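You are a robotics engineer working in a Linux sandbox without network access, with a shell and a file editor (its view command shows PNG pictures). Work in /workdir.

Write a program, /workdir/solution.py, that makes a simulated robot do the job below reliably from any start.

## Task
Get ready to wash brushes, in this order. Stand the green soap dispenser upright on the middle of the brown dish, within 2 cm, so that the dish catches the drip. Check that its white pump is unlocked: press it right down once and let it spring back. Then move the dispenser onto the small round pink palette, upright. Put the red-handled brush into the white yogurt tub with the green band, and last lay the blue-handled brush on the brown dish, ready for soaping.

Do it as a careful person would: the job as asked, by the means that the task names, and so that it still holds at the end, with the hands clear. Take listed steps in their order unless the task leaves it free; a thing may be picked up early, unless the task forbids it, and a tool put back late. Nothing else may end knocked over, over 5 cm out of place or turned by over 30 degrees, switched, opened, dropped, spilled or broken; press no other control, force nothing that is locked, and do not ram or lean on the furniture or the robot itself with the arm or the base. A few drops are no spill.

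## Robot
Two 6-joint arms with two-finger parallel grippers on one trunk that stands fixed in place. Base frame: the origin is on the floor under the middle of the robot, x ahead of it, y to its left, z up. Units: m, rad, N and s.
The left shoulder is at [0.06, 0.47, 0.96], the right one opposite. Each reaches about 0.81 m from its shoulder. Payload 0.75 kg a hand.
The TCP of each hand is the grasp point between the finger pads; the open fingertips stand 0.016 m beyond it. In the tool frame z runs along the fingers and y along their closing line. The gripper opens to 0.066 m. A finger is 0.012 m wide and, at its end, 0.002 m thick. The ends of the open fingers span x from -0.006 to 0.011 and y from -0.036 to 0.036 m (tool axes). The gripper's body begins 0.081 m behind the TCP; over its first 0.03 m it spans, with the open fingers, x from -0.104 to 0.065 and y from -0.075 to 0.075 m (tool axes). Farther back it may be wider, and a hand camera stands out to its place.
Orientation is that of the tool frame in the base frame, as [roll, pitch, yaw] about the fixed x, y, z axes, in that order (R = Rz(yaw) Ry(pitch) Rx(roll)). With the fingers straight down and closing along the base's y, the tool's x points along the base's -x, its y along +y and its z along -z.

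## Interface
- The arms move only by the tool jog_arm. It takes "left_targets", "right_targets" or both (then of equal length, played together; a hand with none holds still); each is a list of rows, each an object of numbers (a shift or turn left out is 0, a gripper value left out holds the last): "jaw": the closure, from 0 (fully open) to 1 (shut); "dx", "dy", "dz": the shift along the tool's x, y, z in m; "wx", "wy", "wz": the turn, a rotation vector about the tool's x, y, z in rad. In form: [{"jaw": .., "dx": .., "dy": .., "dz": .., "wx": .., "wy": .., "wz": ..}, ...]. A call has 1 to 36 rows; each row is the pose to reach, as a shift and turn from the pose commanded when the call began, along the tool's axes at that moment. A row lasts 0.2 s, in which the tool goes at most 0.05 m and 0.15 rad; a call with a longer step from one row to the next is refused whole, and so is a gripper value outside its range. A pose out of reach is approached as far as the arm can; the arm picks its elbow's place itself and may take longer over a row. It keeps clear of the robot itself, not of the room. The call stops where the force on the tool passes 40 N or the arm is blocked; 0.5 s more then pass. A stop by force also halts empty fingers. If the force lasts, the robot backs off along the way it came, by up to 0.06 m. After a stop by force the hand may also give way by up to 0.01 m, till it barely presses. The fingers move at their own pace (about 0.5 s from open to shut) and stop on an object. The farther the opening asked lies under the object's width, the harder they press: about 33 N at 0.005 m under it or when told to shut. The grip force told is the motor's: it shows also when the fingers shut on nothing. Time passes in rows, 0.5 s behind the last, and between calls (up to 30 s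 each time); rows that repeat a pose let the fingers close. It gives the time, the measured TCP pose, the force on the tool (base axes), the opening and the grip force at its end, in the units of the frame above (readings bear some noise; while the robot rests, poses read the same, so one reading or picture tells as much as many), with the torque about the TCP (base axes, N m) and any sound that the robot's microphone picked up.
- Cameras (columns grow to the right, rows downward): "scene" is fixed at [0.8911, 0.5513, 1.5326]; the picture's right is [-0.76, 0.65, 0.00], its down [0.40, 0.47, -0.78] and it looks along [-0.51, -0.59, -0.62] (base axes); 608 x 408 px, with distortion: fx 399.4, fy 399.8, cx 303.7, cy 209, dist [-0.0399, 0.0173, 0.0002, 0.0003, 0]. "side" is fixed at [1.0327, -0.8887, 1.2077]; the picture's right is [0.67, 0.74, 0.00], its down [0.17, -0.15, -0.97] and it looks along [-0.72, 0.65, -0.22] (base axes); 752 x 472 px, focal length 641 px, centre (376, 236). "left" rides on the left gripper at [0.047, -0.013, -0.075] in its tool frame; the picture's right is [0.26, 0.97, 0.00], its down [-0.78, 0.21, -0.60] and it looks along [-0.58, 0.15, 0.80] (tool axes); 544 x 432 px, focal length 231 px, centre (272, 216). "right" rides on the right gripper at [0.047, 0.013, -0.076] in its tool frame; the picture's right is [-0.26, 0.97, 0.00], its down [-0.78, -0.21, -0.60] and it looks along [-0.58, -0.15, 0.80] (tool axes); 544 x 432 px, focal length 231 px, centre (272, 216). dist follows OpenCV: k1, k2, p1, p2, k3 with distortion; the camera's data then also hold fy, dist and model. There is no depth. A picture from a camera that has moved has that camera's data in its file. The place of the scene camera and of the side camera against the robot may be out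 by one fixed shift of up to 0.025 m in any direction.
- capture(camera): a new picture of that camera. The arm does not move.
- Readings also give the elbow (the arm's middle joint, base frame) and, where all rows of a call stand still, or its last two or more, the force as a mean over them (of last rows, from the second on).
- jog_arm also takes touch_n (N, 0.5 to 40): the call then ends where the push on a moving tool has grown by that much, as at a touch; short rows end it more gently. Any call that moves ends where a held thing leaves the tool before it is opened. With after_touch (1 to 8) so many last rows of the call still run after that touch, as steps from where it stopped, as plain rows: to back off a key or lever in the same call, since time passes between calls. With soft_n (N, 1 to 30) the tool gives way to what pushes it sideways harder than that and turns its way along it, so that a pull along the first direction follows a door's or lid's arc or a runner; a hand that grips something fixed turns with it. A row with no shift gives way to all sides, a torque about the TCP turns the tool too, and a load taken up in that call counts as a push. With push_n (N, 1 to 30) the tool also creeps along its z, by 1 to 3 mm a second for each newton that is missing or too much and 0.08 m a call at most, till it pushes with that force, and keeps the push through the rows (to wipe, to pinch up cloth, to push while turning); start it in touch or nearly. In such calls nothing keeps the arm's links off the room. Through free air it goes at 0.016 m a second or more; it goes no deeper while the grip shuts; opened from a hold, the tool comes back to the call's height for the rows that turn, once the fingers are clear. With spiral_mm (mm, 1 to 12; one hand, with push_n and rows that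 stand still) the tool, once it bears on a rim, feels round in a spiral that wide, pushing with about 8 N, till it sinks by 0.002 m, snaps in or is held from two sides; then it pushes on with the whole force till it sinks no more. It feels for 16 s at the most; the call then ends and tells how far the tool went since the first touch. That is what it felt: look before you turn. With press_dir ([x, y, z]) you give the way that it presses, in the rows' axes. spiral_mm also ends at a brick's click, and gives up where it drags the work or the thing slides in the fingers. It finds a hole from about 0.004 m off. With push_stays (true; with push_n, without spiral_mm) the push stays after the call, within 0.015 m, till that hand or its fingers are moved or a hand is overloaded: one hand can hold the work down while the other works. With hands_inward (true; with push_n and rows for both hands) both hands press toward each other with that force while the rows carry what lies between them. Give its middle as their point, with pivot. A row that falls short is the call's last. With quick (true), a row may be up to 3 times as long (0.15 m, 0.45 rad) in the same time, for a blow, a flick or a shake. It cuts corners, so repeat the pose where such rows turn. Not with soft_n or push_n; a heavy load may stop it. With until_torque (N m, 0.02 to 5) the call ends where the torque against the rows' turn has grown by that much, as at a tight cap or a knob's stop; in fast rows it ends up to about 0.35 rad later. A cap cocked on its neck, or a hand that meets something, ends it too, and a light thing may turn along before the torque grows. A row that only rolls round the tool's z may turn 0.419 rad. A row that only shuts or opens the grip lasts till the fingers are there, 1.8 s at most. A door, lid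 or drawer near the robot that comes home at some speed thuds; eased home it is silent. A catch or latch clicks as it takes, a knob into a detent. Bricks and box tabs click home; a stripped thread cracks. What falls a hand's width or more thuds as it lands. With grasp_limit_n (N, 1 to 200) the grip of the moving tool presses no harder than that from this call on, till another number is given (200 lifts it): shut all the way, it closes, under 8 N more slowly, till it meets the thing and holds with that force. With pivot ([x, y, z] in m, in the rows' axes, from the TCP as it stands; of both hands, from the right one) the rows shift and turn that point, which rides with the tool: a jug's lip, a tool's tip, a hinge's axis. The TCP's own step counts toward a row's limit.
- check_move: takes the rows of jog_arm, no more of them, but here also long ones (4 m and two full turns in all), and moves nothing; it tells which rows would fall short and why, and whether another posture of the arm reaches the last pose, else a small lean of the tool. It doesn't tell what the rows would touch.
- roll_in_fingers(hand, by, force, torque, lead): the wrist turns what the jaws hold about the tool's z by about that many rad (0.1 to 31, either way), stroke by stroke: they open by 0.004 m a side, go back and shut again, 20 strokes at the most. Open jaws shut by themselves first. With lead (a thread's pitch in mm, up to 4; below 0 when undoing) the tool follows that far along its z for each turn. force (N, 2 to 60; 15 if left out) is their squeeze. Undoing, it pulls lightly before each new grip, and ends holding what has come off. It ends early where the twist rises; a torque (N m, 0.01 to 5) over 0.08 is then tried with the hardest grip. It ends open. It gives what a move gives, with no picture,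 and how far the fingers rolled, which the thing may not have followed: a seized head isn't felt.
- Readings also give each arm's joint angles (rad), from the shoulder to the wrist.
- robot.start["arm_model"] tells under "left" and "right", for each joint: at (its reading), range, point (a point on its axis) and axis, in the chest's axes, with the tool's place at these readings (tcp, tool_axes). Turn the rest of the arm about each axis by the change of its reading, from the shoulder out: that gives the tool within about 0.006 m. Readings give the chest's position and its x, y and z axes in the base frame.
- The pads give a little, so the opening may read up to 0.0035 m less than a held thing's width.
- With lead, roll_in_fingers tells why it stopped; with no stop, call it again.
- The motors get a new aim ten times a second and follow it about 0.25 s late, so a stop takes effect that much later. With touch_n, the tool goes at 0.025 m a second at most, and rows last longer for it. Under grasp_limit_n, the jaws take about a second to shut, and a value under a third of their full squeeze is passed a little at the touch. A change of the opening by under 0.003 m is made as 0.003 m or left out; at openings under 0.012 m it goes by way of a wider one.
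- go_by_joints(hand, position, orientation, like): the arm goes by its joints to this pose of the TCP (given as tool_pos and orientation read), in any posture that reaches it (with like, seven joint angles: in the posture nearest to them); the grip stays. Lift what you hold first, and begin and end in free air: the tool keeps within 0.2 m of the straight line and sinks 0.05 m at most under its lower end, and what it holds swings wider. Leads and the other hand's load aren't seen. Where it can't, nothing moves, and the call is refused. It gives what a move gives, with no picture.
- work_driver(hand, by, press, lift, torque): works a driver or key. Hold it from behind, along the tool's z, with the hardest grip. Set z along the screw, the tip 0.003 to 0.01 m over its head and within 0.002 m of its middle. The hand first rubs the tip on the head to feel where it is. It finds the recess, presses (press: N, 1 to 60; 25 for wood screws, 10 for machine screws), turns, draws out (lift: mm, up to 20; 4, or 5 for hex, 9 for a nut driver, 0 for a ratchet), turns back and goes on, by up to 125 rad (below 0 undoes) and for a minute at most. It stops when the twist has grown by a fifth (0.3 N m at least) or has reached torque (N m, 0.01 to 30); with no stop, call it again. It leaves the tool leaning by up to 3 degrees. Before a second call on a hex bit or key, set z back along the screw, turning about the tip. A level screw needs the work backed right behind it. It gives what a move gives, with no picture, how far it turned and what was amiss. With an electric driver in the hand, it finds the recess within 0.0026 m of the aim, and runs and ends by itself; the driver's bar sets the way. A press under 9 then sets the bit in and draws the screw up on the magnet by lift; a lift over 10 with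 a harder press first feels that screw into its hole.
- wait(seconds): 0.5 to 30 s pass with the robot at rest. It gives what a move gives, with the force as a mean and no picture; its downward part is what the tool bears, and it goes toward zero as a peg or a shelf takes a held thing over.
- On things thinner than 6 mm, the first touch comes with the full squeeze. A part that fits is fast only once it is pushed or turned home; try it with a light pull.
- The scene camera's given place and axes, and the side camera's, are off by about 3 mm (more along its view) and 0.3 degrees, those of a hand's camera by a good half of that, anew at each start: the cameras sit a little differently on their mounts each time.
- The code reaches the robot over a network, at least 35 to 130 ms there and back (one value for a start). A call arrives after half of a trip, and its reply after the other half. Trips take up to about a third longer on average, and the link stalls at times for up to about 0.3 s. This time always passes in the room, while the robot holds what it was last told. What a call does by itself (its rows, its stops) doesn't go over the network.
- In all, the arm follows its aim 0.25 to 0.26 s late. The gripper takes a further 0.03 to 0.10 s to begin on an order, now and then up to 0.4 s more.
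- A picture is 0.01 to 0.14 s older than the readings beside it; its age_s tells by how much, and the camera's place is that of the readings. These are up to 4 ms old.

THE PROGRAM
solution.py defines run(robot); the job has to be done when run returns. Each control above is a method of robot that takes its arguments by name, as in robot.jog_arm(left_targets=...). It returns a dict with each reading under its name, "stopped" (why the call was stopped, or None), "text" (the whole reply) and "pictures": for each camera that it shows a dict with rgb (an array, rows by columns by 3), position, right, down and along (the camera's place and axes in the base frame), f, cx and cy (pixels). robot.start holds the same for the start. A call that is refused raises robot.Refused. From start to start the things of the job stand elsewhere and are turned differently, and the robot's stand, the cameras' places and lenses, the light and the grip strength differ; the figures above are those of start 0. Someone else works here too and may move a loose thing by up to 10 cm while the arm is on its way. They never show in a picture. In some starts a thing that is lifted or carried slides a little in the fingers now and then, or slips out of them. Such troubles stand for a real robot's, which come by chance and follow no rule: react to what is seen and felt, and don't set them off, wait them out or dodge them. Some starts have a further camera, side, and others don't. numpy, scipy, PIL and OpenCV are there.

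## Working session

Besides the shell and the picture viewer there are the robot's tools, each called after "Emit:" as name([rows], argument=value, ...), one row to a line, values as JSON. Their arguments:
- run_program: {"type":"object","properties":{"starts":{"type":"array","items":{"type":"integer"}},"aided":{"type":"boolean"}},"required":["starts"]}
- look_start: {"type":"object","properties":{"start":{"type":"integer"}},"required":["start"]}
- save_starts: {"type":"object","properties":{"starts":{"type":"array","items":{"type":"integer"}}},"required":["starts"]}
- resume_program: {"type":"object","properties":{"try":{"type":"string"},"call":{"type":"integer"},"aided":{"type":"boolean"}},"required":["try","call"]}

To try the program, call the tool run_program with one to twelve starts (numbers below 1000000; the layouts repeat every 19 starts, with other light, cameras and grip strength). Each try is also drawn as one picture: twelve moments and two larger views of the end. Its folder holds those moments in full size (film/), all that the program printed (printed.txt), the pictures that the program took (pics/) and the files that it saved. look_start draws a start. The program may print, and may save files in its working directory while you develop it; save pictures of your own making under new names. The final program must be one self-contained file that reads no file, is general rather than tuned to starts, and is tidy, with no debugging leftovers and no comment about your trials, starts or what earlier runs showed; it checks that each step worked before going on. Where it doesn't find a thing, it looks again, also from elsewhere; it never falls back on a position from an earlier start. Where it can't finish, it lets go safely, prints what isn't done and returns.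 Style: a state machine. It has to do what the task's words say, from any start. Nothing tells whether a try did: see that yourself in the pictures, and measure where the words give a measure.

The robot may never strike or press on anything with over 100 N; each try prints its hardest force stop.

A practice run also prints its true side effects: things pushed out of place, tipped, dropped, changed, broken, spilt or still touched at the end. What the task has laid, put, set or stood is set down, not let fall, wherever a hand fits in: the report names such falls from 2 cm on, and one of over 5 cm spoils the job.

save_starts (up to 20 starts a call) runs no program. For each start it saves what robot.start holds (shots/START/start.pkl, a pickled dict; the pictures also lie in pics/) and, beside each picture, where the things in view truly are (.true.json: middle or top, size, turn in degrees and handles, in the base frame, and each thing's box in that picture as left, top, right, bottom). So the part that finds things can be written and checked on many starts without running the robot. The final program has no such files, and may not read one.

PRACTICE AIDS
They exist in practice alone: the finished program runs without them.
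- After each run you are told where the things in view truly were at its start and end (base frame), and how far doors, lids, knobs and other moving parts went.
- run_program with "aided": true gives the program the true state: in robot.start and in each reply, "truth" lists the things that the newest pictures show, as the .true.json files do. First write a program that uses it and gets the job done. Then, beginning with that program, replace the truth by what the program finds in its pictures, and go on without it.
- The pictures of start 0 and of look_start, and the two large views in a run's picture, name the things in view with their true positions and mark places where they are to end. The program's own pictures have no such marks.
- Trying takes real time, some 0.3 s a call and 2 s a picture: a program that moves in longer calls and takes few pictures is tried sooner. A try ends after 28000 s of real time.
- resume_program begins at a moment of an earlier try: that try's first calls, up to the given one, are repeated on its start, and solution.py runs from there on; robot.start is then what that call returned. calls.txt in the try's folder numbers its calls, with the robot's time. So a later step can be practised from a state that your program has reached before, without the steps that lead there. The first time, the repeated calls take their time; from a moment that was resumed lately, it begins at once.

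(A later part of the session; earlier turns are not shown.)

View /workdir/view/a.png

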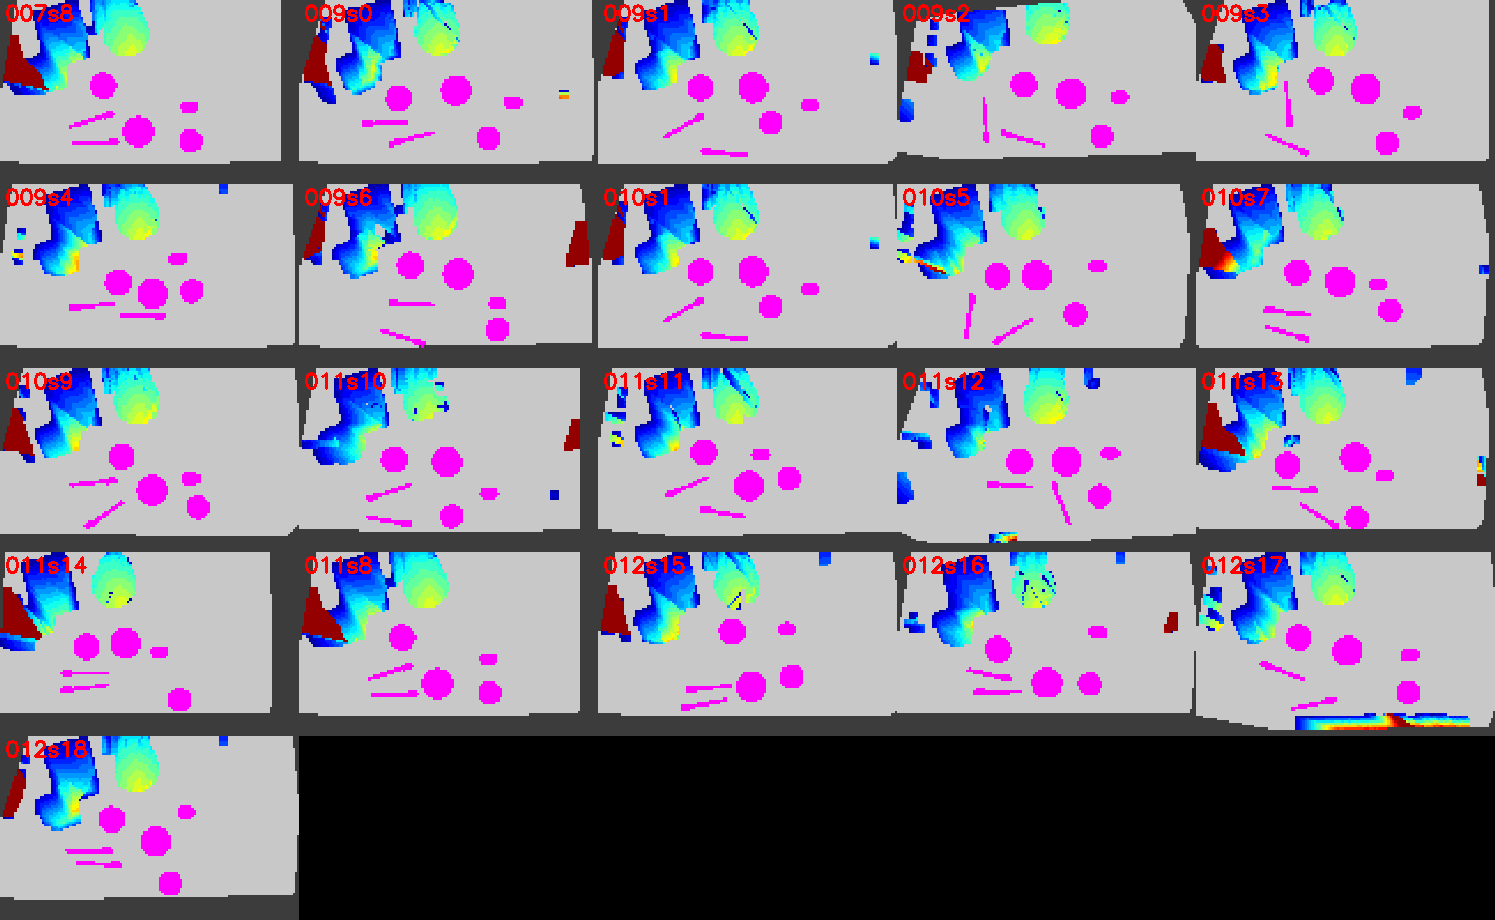

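```bash
cd /workdir/dev; ls; wc -l parts/*; cat build.sh; cat parts/p5_plan.py
```

```text
an1.py
an10.py
an11.py
an2.py
an3.py
an4.py
an5.py
an6.py
an7.py
an8.py
an9.py
base0.py
build.sh
cam0.py
cl.py
data
dbg.py
drop.py
e1.py
e2.py
e3.py
e4.py
ed.py
g6.pkl
gt3.pkl
lib.py
m1.py
m2.py
m3.py
map0.pkl
mkset.py
mont.py
o1
o2
parts
parts_old
parts_v1
pr.py
shape.py
sm.py
t2.py
t3.py
t4.py
t_cal.py
t_det.py
t_plan.py
tmap.py
tp.sh
x.py
x1.py
x2.py
  233 parts/p1_geom.py
  248 parts/p2_view.py
  165 parts/p3_arm.py
  420 parts/p4_things.py
  248 parts/p5_plan.py
  410 parts/p6_job.py
 1724 total
#!/bin/sh
cd /workdir/dev; if [ "$1" = final ]; then cat parts/p*.py > ../solution.py; else cat parts/p*.py dbg.py $1 > ../solution.py; fi; python -m py_compile ../solution.py; wc -l ../solution.py; date
# ---------------------------------------------------------------- planning

class Room:
    """What the arms have to keep clear of: the table, the things of the job and whatever else stands there."""

    LEVELS = 25                 # the height of the tallest clutter, in cells

    def __init__(self, things):
        self.things = things
        self.table = np.zeros(CELLS.shape[:2], bool)
        self.clutter_gap = np.ones(self.table.shape + (2 * self.LEVELS,))

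    def map_clutter(self, views):
        """Space is free where a camera has seen bare table through it."""
        masks = [view.bare_table() for view in views]

        def free(points):
            pixels = [view.project(points) for view in views]
            return np.any([view.shows(at) & (view.sample(mask, at) > 0) for view, mask, at in zip(views, masks, pixels)], 0)

        bare = free(CELLS)
        corners = cv2.convexHull(np.argwhere(ndimage.binary_opening(bare, np.ones((6, 6))))[:, ::-1].astype(np.int32))
        self.table = cv2.fillConvexPoly(np.zeros(bare.shape, np.uint8), corners, 1) > 0
        unknown = np.all([thing.distance(CELLS) > 0.015 for thing in self.things], 0)
        covered = ndimage.binary_opening(self.table & unknown & ~bare, np.ones((4, 4)))
        solid = np.zeros(self.clutter_gap.shape, bool)
        if covered.any():
            columns = CELLS[covered][:, None] + np.arange(self.LEVELS)[:, None] * CELL * UP
            solid[covered, :self.LEVELS] = np.cumsum(free(columns), axis=1) == 0
            self.clutter_gap = (ndimage.distance_transform_edt(~solid) - 1.5) * CELL

    def gaps(self, points, ignored=()):
        """From each point to the nearest thing that stands on the table."""
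        return np.min([look_up(self.clutter_gap, points)] +
                      [thing.distance(points) for thing in self.things if thing not in ignored and thing.frame is not None], 0)

    def clearance(self, spheres, ignored=()):
        """The least free room round each set of spheres. Fingertips may just reach the table."""
        points = spheres[..., :3]
        return (np.minimum(self.gaps(points, ignored), points[..., 2] - TABLE_Z + 0.006) - spheres[..., 3]).min(-1)

    def lift(self, spheres, ignored):
        """How far spheres have to rise to be free."""
        height = 0.0
        while height < 0.5 and (lack := -self.clearance(spheres + (0, 0, height, 0), ignored)) > 0:
            height += max(lack, 0.004) + 1e-4
        return height

    def has_space(self, thing, frame, margin=0.025):
        skin = apply(frame, thing.skin)
        return (look_up(self.table, skin - (0.02, 0, 0)).all() and look_up(thing.decoys, skin).mean() < 0.4
                and self.gaps(skin, [thing]).min() > margin)


Goal = collections.namedtuple('Goal', 'frame cost')
Plan = collections.namedtuple('Plan', 'arm grasp approach carry goal retreat')


class Planner:
    """Chooses arms, grasps and paths. Paths are arrays of joint readings."""

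    # Joint range kept for corrections after a closer look, from the best choice (elbow well bent) to the last resort.
    RESERVES = (np.array([.2, .2, .65, .2, .2, .2]), 0.17, 0.06)
    STAND_OFF = 0.07

    def __init__(self, arms, room):
        self.arms, self.room = arms, room
        self.failed = []                                    # plans whose grasp did not work in the present step

    def clearance(self, arm, path, width, ignored=()):
        """For each posture, the least free room to the table, the things and the other arm."""
        bodies = np.array([arm.kinematics.body(q, width) for q in path])
        other = self.arms[OTHER[arm.hand]].body()
        return np.minimum(self.room.clearance(bodies, ignored), [self.between(body, other) - 0.02 for body in bodies])

    @staticmethod
    def between(spheres, others):
        return (cdist(spheres[:, :3], others[:, :3]) - spheres[:, 3:] - others[:, 3]).min()

    @staticmethod
    def strain(arm, q):
        return 2 * np.exp(-arm.kinematics.margins(q) / 0.25).sum() + 20 * max(0, 1.1 - q[2]) ** 2

    def doubt(self, arm, grasp):
        return 1.5 * sum(plan.arm is arm and apart(plan.grasp, grasp, 0.05) < 0.02 for plan in self.failed)

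    def transit(self, arm, goal):
        """A free path for the empty hand, or None."""
        def raised(q, angle):
            return q - (0, angle, 0, 0, 0, 0)

        start, fallback = arm.q, None
        routes = [[]] + [[raised(start, a), raised(goal, b)] for a, b in ((.12, .12), (0, .3), (.3, 0), (.3, .3), (.5, .5))]
        for route in routes + [[raised(start, 0.3), arm.rest, raised(goal, 0.3)], [arm.rest]]:
            stops = [start, *route, goal]
            path = np.vstack([np.linspace(a, b, int(np.abs((b - a) * [1, 1, 1, .4, .4, .25]).max() / 0.04) + 2)
                              for a, b in zip(stops, stops[1:])])
            room = self.clearance(arm, path, OPENING)
            way = np.r_[0, np.cumsum(norm(np.diff([arm.kinematics.tool(q)[:3, 3] for q in path], axis=0)))]
            wanted = np.minimum(0.025, np.minimum(room[0] + 0.15 * way, room[-1] + 0.15 * (way[-1] - way)) - 0.004)
            if (room >= wanted).all():
                return path
            if fallback is None and (room >= np.minimum(wanted, 0.005)).all():
                fallback = path
        return fallback

    def way_out(self, arm, tool, width, thing, reserve):
        """The straight path back from a tool frame at a thing, and its cost; or None."""
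        path = arm.kinematics.line(tool, shifted(tool, -self.STAND_OFF * tool[:3, 2]), reserve)
        if path is None or (arm.kinematics.margins(path[0]) < reserve).any():
            return None
        bodies = np.array([arm.kinematics.body(q, width) for q in path])
        if self.room.clearance(bodies, [thing]).min() < (0 if np.any(reserve) else -0.003):
            return None
        room = (self.room.gaps(bodies[..., :3], [thing]) - bodies[..., 3]).min()
        return path, max(self.strain(arm, q) for q in path) + 1.5 * ramp(room, 0.015, 0)

    def carry(self, arm, thing, grasp, start, end, reserve):
        """A low path that takes the held thing from one posture to just above another, and its cost."""
        kinematics, hold = arm.kinematics, inverse(grasp)
        first, last = kinematics.tool(start), kinematics.tool(end)
        skin = apply(hold, thing.skin)
        spheres = np.vstack([np.c_[skin, 0.012 + 0.05 * norm(skin)], hand_spheres(thing.width) + (0, 0, 0, 0.005)])
        across = last[:3, 3] - first[:3, 3]
        shares = np.linspace(0, 1, int(max(norm(across) / 0.02, np.abs(end - start).max() / 0.12)) + 2)
        options = []
        for bow in (0, 0.07, -0.07, 0.15, -0.15):
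            tools = []
            for share in shares:
                axes = kinematics.tool(start + share * (end - start))[:3, :3]
                upward = axes @ (first[2, :3] + share * (last[2, :3] - first[2, :3]))
                hinge = np.cross(upward, UP)
                tool = pose(rot_of(hinge / (norm(hinge) + 1e-9) * np.arctan2(norm(hinge), upward[2])) @ axes,
                            first[:3, 3] + share * across + bow * np.sin(np.pi * share) * rot_z(heading(across))[:, 1])
                tool[2, 3] -= apply(tool, skin)[:, 2].min() - TABLE_Z
                tools.append(shifted(tool, self.room.lift(np.c_[apply(tool, spheres[:, :3]), spheres[:, 3]], [thing]) * UP))
            tools = np.array(tools)
            heights = np.array([apply(tool, skin)[:, 2].min() for tool in tools])
            rows_apart = np.abs(np.subtract.outer(range(len(tools)), range(len(tools))))
            tools[:, 2, 3] += (heights - 0.015 * np.maximum(rows_apart - 1, 0)).max(1) - heights
            rise, over = kinematics.line(first, tools[0]), kinematics.track(tools, np.maximum(reserve - 0.08, 0))
            if rise is not None and over is not None and kinematics.line(tools[-1], last) is not None:
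                climb = max(0, heights.max() - max(heights[0], heights[-1]) - 0.02)
                options.append((20 * climb + 2 * abs(bow) + max(self.strain(arm, q) for q in over), np.vstack([rise, over])))
                if climb < 0.02:
                    break
        return min(options, key=lambda option: option[0], default=(np.inf, None))

    def pickups(self, thing, frame, reserve):
        """The ways to take a thing that lies at a frame, as (cost, arm, grasp, approach)."""
        found = []
        for arm, grasp in itertools.product(self.arms.values(), thing.grasps):
            if way := self.way_out(arm, frame @ grasp.tool, thing.opening, thing, reserve):
                found.append((grasp.cost + way[1] + self.doubt(arm, grasp.tool), arm, grasp.tool, way[0][::-1]))
        return found

    def delivery(self, thing, pickups, goals, reserve):
        """The best plan that joins one of the pickups to one of the goals, or None."""
        options = []
        for (cost, arm, grasp, approach), goal in itertools.product(pickups, goals):
            q = arm.kinematics.joints(goal.frame @ grasp)
            if (arm.kinematics.margins(q) >= reserve).all():
                cost += goal.cost + 0.15 * np.abs(q - approach[-1]).sum()
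                options.append((cost + self.strain(arm, q), cost, Plan(arm, grasp, approach, None, goal.frame, None)))
        reachable = []
        for _, cost, plan in sorted(options, key=lambda option: option[0]):
            if way := self.way_out(plan.arm, plan.goal @ plan.grasp, thing.opening, thing, reserve):
                reachable.append((cost + way[1], plan._replace(retreat=way[0])))
            if len(reachable) == 40:
                break
        complete = []
        for cost, plan in sorted(reachable, key=lambda option: option[0]):
            extra, carry = self.carry(plan.arm, thing, plan.grasp, plan.approach[-1], plan.retreat[0], reserve)
            if carry is not None:
                complete.append((cost + extra, plan._replace(carry=carry)))
            if len(complete) == 12 or extra < 1:
                break
        return min(complete, key=lambda option: option[0], default=(0, None))[1]

    def free_spots(self, thing, near):
        """For each free place on the table, nearest first, the goals that set the thing down there."""
        spots = np.mgrid[0.34:0.7:0.04, -0.4:0.41:0.04, TABLE_Z:TABLE_Z + 1].reshape(3, -1).T
        for spot in spots[np.argsort(norm(spots[:, :2] - near[:2]))]:
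            frames = [pose(rot_z(yaw), spot) @ thing.rests[0] for yaw in around(12)]
            if goals := [Goal(frame, 0) for frame in frames if self.room.has_space(thing, frame)]:
                yield goals

    def stopover(self, thing, pickups, goals, reserve):
        """A plan that sets the thing down where a second grasp, by either hand, can take it to a goal."""
        if not pickups or not any(self.pickups(thing, goal.frame, reserve + 0.03) for goal in goals):
            return None
        for spot in itertools.islice(self.free_spots(thing, np.array([0.42, 0.3 * thing.place[1]])), 30):
            onward = []
            for frame, _ in spot:
                again = self.pickups(thing, frame, reserve + 0.03)
                if len(again) > 2 and self.delivery(thing, again, goals, reserve + 0.03):
                    onward.append(Goal(frame, 5 / len(again)))
            if plan := self.delivery(thing, pickups, onward, reserve):
                return plan
        return None

    def transfer(self, thing, goals):
        """A plan that brings the thing to a goal or on its way there, and whether it goes all the way."""
        for reserve in self.RESERVES:
            pickups = self.pickups(thing, thing.frame, reserve)
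            if plan := self.delivery(thing, pickups, goals, reserve):
                return plan, True
            if plan := self.stopover(thing, pickups, goals, reserve):
                return plan, False
        raise Setback(f'no way was found to move the {thing.name}')

    def press(self, dispenser):
        """The best plan that sets shut fingertips on the pump."""
        options = []
        for arm, yaw, pitch in itertools.product(self.arms.values(), around(24), (20, 30, 40, 50)):
            grasp = pose(pointing(yaw, pitch * DEG), dispenser.TOP * UP) @ pose(place=-FINGERTIP)
            pressed = arm.kinematics.joints(shifted(dispenser.frame @ grasp, -0.05 * UP))
            way = self.way_out(arm, shifted(dispenser.frame @ grasp, 0.012 * UP), 0, dispenser, self.RESERVES[-1])
            if way and arm.kinematics.margins(pressed).min() > self.RESERVES[-1]:
                give = np.abs(arm.kinematics.levers(pressed) / arm.STIFFNESS)[3:].sum()
                cramped = ramp(arm.kinematics.margins(np.vstack([pressed, way[0]])).min(), 0.35, 0)
                options.append((way[1] + abs(pitch - 30) / 40 + 300 * give + 5 * cramped + self.doubt(arm, grasp),
                                Plan(arm, grasp, way[0][::-1], way[0][:1], dispenser.frame, way[0])))
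        if not options:
            raise Setback('no way was found to press the pump')
        return min(options, key=lambda option: option[0])[1]

    def lookout(self, plan, target, elsewhere=False):
        """A path for the idle arm to where it sees a point of the other's work without being in its way."""
        arm = self.arms[OTHER[plan.arm.hand]]
        sweep = np.vstack([plan.arm.kinematics.body(q, 0)[-30:] for q in np.vstack([plan.approach, plan.carry, plan.retreat])[::2]])
        working = plan.arm.kinematics.body(plan.carry[-1], 0)
        facing = heading(target - arm.kinematics.shoulder)
        for distance, turn, pitch in itertools.product((0.32, 0.4, 0.5), (0, 25, -25, 50, -50), (40, 28, 55)):
            sight = pointing(facing + turn * DEG, pitch * DEG)[:, 2]
            tool = pose(pointing(facing + turn * DEG, (pitch + 18) * DEG), target - distance * sight) @ pose(place=-CAMERA)
            if elsewhere and apart(tool, arm.tool, 0) < 0.1:
                continue
            q = arm.kinematics.joints(tool)
            ray = np.c_[target - np.linspace(0.08, distance, 12)[:, None] * sight, np.full(12, 0.02)]
            if (arm.kinematics.margins(q).min() > self.RESERVES[1] and self.clearance(arm, [q], OPENING)[0] > 0.04
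                    and self.between(arm.kinematics.body(q, OPENING), sweep) > 0.07
                    and min(self.between(ray, working), self.room.clearance(ray)) > 0
                    and (path := self.transit(arm, q)) is not None):
                return path
        return self.transit(arm, arm.rest)
```

```bash
cd /workdir/dev; cat parts/p6_job.py
```

```text
# ---------------------------------------------------------------- the steps

class Step:
    """Bring a thing to a base."""

    def __init__(self, words, thing, base):
        self.words, self.thing, self.base = words, thing, base

    def offset(self, point=(0, 0, 0)):
        """How far a point of the thing is from the base's middle, and how high over the table."""
        point = apply(self.thing.frame, point)
        return norm(point[:2] - self.base.place[:2]), point[2] - TABLE_Z

    def over_base(self, height):
        return np.r_[self.base.place[:2], TABLE_Z + height]

    def find_result(self, views):
        """Find the thing after it has been let go."""
        self.thing.find(views, 0.25)


class Stand(Step):
    def goals(self):
        return [Goal(pose(rot_z(heading(self.thing.frame[:, 0]) + yaw), self.over_base(self.base.FLOOR)), 0)
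                for yaw in around(24)]

    def holds(self):
        aside, height = self.offset()
        return aside < 0.012 and abs(height - self.base.FLOOR) < 0.008 and self.thing.frame[2, 2] > np.cos(4 * DEG)


class Press(Stand):
    pass


class LayAcross(Step):
    def goals(self):
        return [Goal(pose(rot_z(heading(self.thing.frame[:, 0]) + yaw), self.over_base(self.base.RIM + Brush.RADIUS - 0.001)), 0)
                for yaw in around(24)]

    def holds(self):
        aside, height = self.offset()
        ends = [self.offset((end, 0, 0))[1] for end in (-Brush.HALF, Brush.HALF)]
        return aside < 0.025 and height < self.base.RIM + 0.02 and min(ends) > 0.015


class PutIn(Step):
    def leaning(self, tip, yaw, lean, spin=0.0):
        return pose(rot_z(yaw) @ rot_y(np.pi / 2 - lean) @ rot_x(spin), tip) @ pose(place=(-Brush.HALF, 0, 0))

    def goals(self):
        """Bristles down on the floor, leaning nearly as it will rest against the rim."""
        return [Goal(self.leaning(self.over_base(self.base.FLOOR + 0.006) + 0.05 * lean * rot_z(yaw)[:, 0], yaw, lean, spin),
                     cost + 0.5 * abs(np.sin(spin)))
                for lean, cost in ((27 * DEG, 0), (15 * DEG, 1)) for yaw in around(16) for spin in around(8)]

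    def holds(self):
        return any(aside < 0.055 and height < 0.065
                   for aside, height in (self.offset((end, 0, 0)) for end in (-Brush.HALF, Brush.HALF)))

    def find_result(self, views):
        tips = self.over_base(self.base.FLOOR) + rings((0, .012), (0, .026), (0, .04), count=12)
        rim = self.over_base(self.base.RIM) + rings((0, .046), count=60)
        frames = [self.leaning(tip, heading(tip - rest), np.arctan2(norm((tip - rest)[:2]), rest[2] - tip[2]))
                  for tip in tips for rest in rim]
        fit_inside = functools.partial(self.thing.fit, slack=(0.005, 0.005, 0.005, 0.06, 0.06, 0.06))
        fit = self.thing.best_fit(np.array(frames), views, fit_inside)
        self.thing.adopt(fit)
        if fit.grade < self.thing.SURE_GRADE:
            elsewhere = self.thing.search(views, 0.3)
            if elsewhere.grade >= self.thing.SURE_GRADE:
                self.thing.adopt(elsewhere)


# ---------------------------------------------------------------- the state machine

State = enum.Enum('State', 'CALIBRATE SEARCH CHOOSE TAKE CARRY AIM SET_DOWN PRESS CHECK RECOVER GIVE_UP END')


class Job:
    """Each state is a method of the same name that returns the next state."""

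    # Poses from which the left hand looks over the table: x, y, z, and yaw, pitch, roll in degrees.
    SURVEY = [(.45, .30, 1.08, -30, 90, 80), (.48, .16, 1.08, -35, 85, 0), (.38, .25, 1.04, -40, 60, 0)]
    SEARCH = [(.36, .16, 1.08, -10, 90, 0), (.52, .20, 1.10, -20, 80, 0), (.40, .38, 1.06, -60, 75, 0), (.33, .18, 1.04, 10, 65, 0)]
    MOST_TRIES = 16
    MOST_CHECKS = 3

    def __init__(self, robot):
        self.link = Link(robot)
        self.arms = {hand: Arm(self.link, hand) for hand in HANDS}
        self.calibration = Calibration({hand: arm.kinematics for hand, arm in self.arms.items()})
        self.things = []
        dispenser, tub, dish, palette = (kind(self.things) for kind in (Dispenser, Tub, Dish, Palette))
        self.brushes = red, blue = Brush(self.things, 'red'), Brush(self.things, 'blue')
        self.things += [dispenser, tub, dish, palette, red, blue]
        self.room = Room(self.things)
        self.planner = Planner(self.arms, self.room)
        self.lasting = [Stand('stand the dispenser on the palette', dispenser, palette),
                        PutIn('put the red brush into the tub', red, tub),
                        LayAcross('lay the blue brush on the dish', blue, dish)]
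        self.to_do = [Stand('stand the dispenser on the dish', dispenser, dish),
                      Press('press the pump and let it spring back', dispenser, dish), *self.lasting]
        self.tries, self.checks = 0, 0
        self.plan, self.held = None, None
        self.direct = True                          # whether the plan ends on the step's base, not on the table

    @property
    def step(self):
        return self.to_do[0]

    def run(self):
        state = State.CALIBRATE
        while state is not State.END:
            try:
                state = getattr(self, state.name.lower())()
            except (Setback, self.link.robot.Refused) as trouble:
                print(f'Setback: {trouble}.')
                state = State.END if state is State.GIVE_UP else State.RECOVER
        for step in self.to_do:
            print(f'Not done: {step.words}.')

    # ---- seeing and moving

    def view(self, camera, picture=None):
        arm = self.arms.get(camera)
        view = View(camera, picture or self.link.call('capture', camera=camera)['pictures'][camera], arm)
        self.calibration.place(view, learn=not (self.held and arm is self.plan.arm))
        view.mask_arms([other.body() for other in self.arms.values() if other is not arm])
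        return view

    def look(self, *cameras, ignored=None):
        """Take pictures and bring the places of the things up to date."""
        views = [self.view(camera) for camera in ('scene', *cameras)]
        for thing in self.things:
            if thing is not ignored:
                thing.find(views)
        return views

    def go(self, arm, q, width=OPENING):
        path = self.planner.transit(arm, q)
        if path is None:
            raise Setback(f'the {arm.hand} arm has no free way')
        arm.follow(path, width=width)

    def overlook(self, x, y, z, yaw, pitch, roll):
        """Bring both hands as far as they get toward mirrored poses over the table, the one nearer to the middle first."""
        for arm in sorted(self.arms.values(), key=lambda arm: arm.tool[1, 3] * arm.side):
            tool = pose(pointing(arm.side * yaw * DEG, pitch * DEG, arm.side * roll * DEG), (x, arm.side * y, z))
            with contextlib.suppress(Setback):
                self.go(arm, arm.kinematics.joints(tool))

    def look_around(self):
        """Look from one place over the table after another."""
        for place in self.SEARCH + self.SURVEY:
            self.overlook(*place)
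            yield self.look(*HANDS)

    def watch(self, elsewhere=False):
        """Post the idle hand so that it sees the thing where the plan will bring it."""
        plan = self.plan
        target = apply(plan.arm.kinematics.tool(plan.carry[-1]) @ inverse(plan.grasp), self.step.thing.skin.mean(0))
        path = self.planner.lookout(plan, target, elsewhere)
        if path is None:
            raise Setback('the idle arm cannot make way')
        self.arms[OTHER[plan.arm.hand]].follow(path, width=OPENING)

    def draw_near(self, *cameras):
        """Go to the start of the planned approach. Tells whether everything is still where the plan expects it."""
        before = [thing.frame for thing in self.things]
        self.watch()
        self.go(self.plan.arm, self.plan.approach[0])
        self.look(*cameras)
        if not self.step.thing.seen:
            raise Setback(f'the {self.step.thing.name} is not in sight')
        return not any(thing.has_left(frame) for thing, frame in zip(self.things, before))

    def has_moved(self, thing, camera):
        """Take a last look at a thing before the fingers shut or open."""
        expected = thing.frame
        thing.find([self.view('scene'), self.view(camera)])
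        if thing.has_left(expected):
            return True
        thing.frame = expected
        return False

    def withdraw(self, arm, width):
        """Open the hand and draw it straight back."""
        arm.load, self.held = 0.0, None
        arm.grip(width)
        back = -self.planner.STAND_OFF * arm.tool[:3, 2]
        for shift in (back, back / 2, 0.04 * UP):
            if arm.kinematics.line(arm.tool, shifted(arm.tool, shift)) is not None:
                return arm.line(shifted(arm.tool, shift), learn=False)

    def replan(self):
        """Plan on from where the held thing is: to its goal, or else to any free place on the table."""
        arm, thing = self.plan.arm, self.held
        holding = [(0, arm, inverse(thing.frame) @ arm.tool, arm.q[None])]
        if self.direct:
            goals = [Goal(frame, cost + min(2, 5 * norm(gap(frame, self.plan.goal)[3:]))) for frame, cost in self.step.goals()]
        else:
            goals = [Goal(self.plan.goal, 0)] if self.room.has_space(thing, self.plan.goal, 0.01) else []
        plan = self.planner.delivery(thing, holding, goals, 0)
        for goals in () if plan else itertools.islice(self.planner.free_spots(thing, thing.place), 30):
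            if plan := self.planner.delivery(thing, holding, goals, 0):
                self.direct = False
                break
        if not plan:
            raise Setback(f'no place was found for the {thing.name}')
        self.plan = plan

    def hand_is_empty(self):
        return self.plan.arm.width < 0.004

    def finish_step(self):
        print(f'Done: {self.to_do.pop(0).words}.')
        self.tries, self.planner.failed = 0, []

    # ---- states

    def calibrate(self):
        """Look over the table from several places, and from more until all things are found."""
        views = [self.view(camera, self.link.robot.start['pictures'][camera]) for camera in ('scene', *HANDS)]
        for places in (self.SURVEY, *([place] for place in self.SEARCH)):
            for place in places:
                self.overlook(*place)
                views += [self.view(hand) for hand in HANDS]
            views[0] = self.view('scene')
            for thing in self.things:
                thing.find(views)
            if all(thing.seen for thing in self.things):
                self.room.map_clutter(views)
                for brush in self.brushes:
                    brush.map_decoys(views)
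                return State.CHOOSE
        print('Not found:', ', '.join(thing.name for thing in self.things if not thing.seen))
        return State.GIVE_UP

    def search(self):
        """Look from one place after another until the things of the present step are found."""
        step = self.step
        for views in self.look_around():
            if not step.thing.seen:
                step.find_result(views)
            for thing in (step.base, step.thing):
                if not thing.seen:
                    thing.find(views, np.inf)
            if step.thing.seen and step.base.seen:
                return State.CHOOSE
        print('Not found:', ', '.join(thing.name for thing in (step.thing, step.base) if not thing.seen))
        return State.GIVE_UP

    def choose(self):
        """Tick off the present step if it holds, or plan the next move for it."""
        self.plan = None
        if not self.to_do:
            return State.CHECK
        step = self.step
        if step.thing.seen and step.base.seen and step.holds() and not isinstance(step, Press):
            self.finish_step()
            return State.CHOOSE
        self.tries += 1
        if self.tries > self.MOST_TRIES:
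            return State.GIVE_UP
        if isinstance(step, Press) and step.holds():
            self.plan = self.planner.press(step.thing)
            return State.PRESS
        self.plan, self.direct = self.planner.transfer(step.thing, step.goals())
        return State.TAKE

    def take(self):
        arm, thing = self.plan.arm, self.step.thing
        if not self.draw_near(arm.hand):
            return State.CHOOSE
        tool = thing.frame @ self.plan.grasp
        arm.settle(shifted(tool, -0.018 * tool[:3, 2]), width=thing.opening)
        arm.line(tool, 0.008, learn=False)
        arm.ease_off()
        if self.has_moved(thing, arm.hand):
            self.withdraw(arm, thing.opening)
            return State.CHOOSE
        arm.grip(thing.width, squeeze=True)
        if not thing.fills(arm.width):
            raise Setback(f'the fingers missed the {thing.name}')
        self.held, arm.load = thing, thing.weight
        self.plan = self.plan._replace(grasp=inverse(thing.frame) @ arm.tool)
        self.replan()
        return State.CARRY

    def carry(self):
        self.plan.arm.follow(self.plan.carry, 0.02)
        return State.AIM

    def aim(self):
        """See how the thing sits in the hand and where its goal is now. What has slid down to rest is taken anew."""
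        arm, step = self.plan.arm, self.step
        if self.hand_is_empty():
            raise Setback(f'the {step.thing.name} has slipped out')
        step.thing.frame = arm.tool @ inverse(self.plan.grasp)
        for looks_left in reversed(range(3)):
            step.thing.find_in_hand(self.look(*HANDS, ignored=step.thing), arm.tool)
            if step.thing.seen and (step.base.seen or not self.direct):
                break
            if looks_left:
                self.watch(elsewhere=True)
        if step.thing.seen and not step.thing.fills(arm.width) and not step.thing.has_left(step.thing.at_rest(step.thing.frame), 0.005):
            self.withdraw(arm, step.thing.opening)
            return State.CHOOSE
        self.direct &= step.base.seen
        self.replan()
        if apart(arm.tool, arm.kinematics.tool(self.plan.carry[-1]), 0.05) < 0.03:
            return State.SET_DOWN
        self.tries += 1
        return State.CARRY if self.tries <= self.MOST_TRIES else State.GIVE_UP

    def set_down(self):
        arm, thing, step = self.plan.arm, self.held, self.step
        tool = self.plan.goal @ self.plan.grasp
        arm.settle(arm.kinematics.tool(self.plan.carry[-1]), 0.003)
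        arm.settle(shifted(tool, 0.01 * UP))
        arm.line(tool, 0.005, learn=False)
        arm.load = 0.0
        arm.line(shifted(tool, -0.001 * UP), 0.005, learn=False)
        thing.frame = self.plan.goal
        if self.direct and self.has_moved(step.base, OTHER[arm.hand]):
            arm.load = thing.weight
            raise Setback(f'the {step.base.name} has moved')
        self.withdraw(arm, thing.opening)
        step.find_result(self.look(*HANDS, ignored=thing))
        return State.CHOOSE if thing.seen and (step.base.seen or not self.direct) else State.SEARCH

    def press(self):
        """Lean on the pump harder and harder until it goes no deeper, then let it up."""
        arm, step = self.plan.arm, self.step
        dispenser = step.thing
        if not (self.draw_near(*HANDS) and step.holds()):
            return State.CHOOSE
        tool = dispenser.frame @ self.plan.grasp
        arm.settle(shifted(tool, 0.012 * UP), width=0)
        arm.line(tool, 0.005, learn=False)
        depths = [0.0] * 4
        with contextlib.suppress(ForceStop):
            for force in range(4, 35, 2):
                arm.bear_down(shifted(tool, -(depths[-1] + 0.001) * UP), force)
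                depths.append(max(depths[-1], tool[2, 3] - arm.tool[2, 3]))
                bottomed = depths[-1] > 0.7 * dispenser.STROKE and depths[-1] - depths[-5] < 0.001
                if bottomed or depths[-1] > 1.8 * dispenser.STROKE or norm(arm.reading('ft_force')) > 37:
                    break
        arm.load /= 2
        arm.line(arm.tool, learn=False)
        arm.load = 0.0
        arm.line(shifted(tool, 0.015 * UP), 0.005, learn=False)
        if not 0.7 < depths[-1] / dispenser.STROKE < 1.8:
            raise Setback('the pump was not pressed right down')
        self.withdraw(arm, OPENING)
        if not any(dispenser.seen and dispenser.pump_is_up(views) for views in itertools.chain([self.look(*HANDS)], self.look_around())):
            raise Setback('the pump has not sprung back')
        self.finish_step()
        return State.CHOOSE

    def check(self):
        """With the hands clear, see that everything still holds."""
        unseen = list(self.lasting)
        for views in self.look_around():
            for step in unseen:
                step.find_result(views)
            unseen = [step for step in unseen if not step.thing.seen]
            if not unseen:
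                break
        self.to_do = [step for step in self.lasting if step in unseen or not step.holds()]
        self.checks += 1
        if not self.to_do:
            return State.END
        return State.SEARCH if self.checks < self.MOST_CHECKS else State.GIVE_UP

    def recover(self):
        """Go on with a thing that is still held; otherwise free the hand and look again."""
        self.tries += 1
        if self.held and not self.hand_is_empty():
            return State.AIM if self.tries <= self.MOST_TRIES else State.GIVE_UP
        plan, self.plan = self.plan, None
        if plan:
            thing = self.step.thing
            if self.held:
                thing.frame, thing.seen = thing.at_rest(plan.arm.tool @ inverse(plan.grasp)), False
            else:
                self.planner.failed.append(plan)
            self.withdraw(plan.arm, thing.opening)
        if self.tries > self.MOST_TRIES or any(thing.frame is None for thing in self.things):
            return State.GIVE_UP
        return State.SEARCH if self.to_do else State.CHECK

    def give_up(self):
        """Lower what is held until it rests, let go and clear the table."""
        if self.held:
            arm, thing = self.plan.arm, self.held
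            skin = apply(arm.tool @ inverse(self.plan.grasp), thing.skin)
            drop = next((drop for drop in np.arange(0, 0.5, 0.002)
                         if min(self.room.gaps(skin - drop * UP, [thing]).min(), skin[:, 2].min() - drop - TABLE_Z) < 0), 0)
            with contextlib.suppress(Setback):
                arm.line(shifted(arm.tool, -drop * UP), 0.008, learn=False)
            self.withdraw(arm, thing.opening)
        for arm in self.arms.values():
            self.go(arm, arm.rest)
        return State.END


def run(robot):
    Job(robot).run()
```

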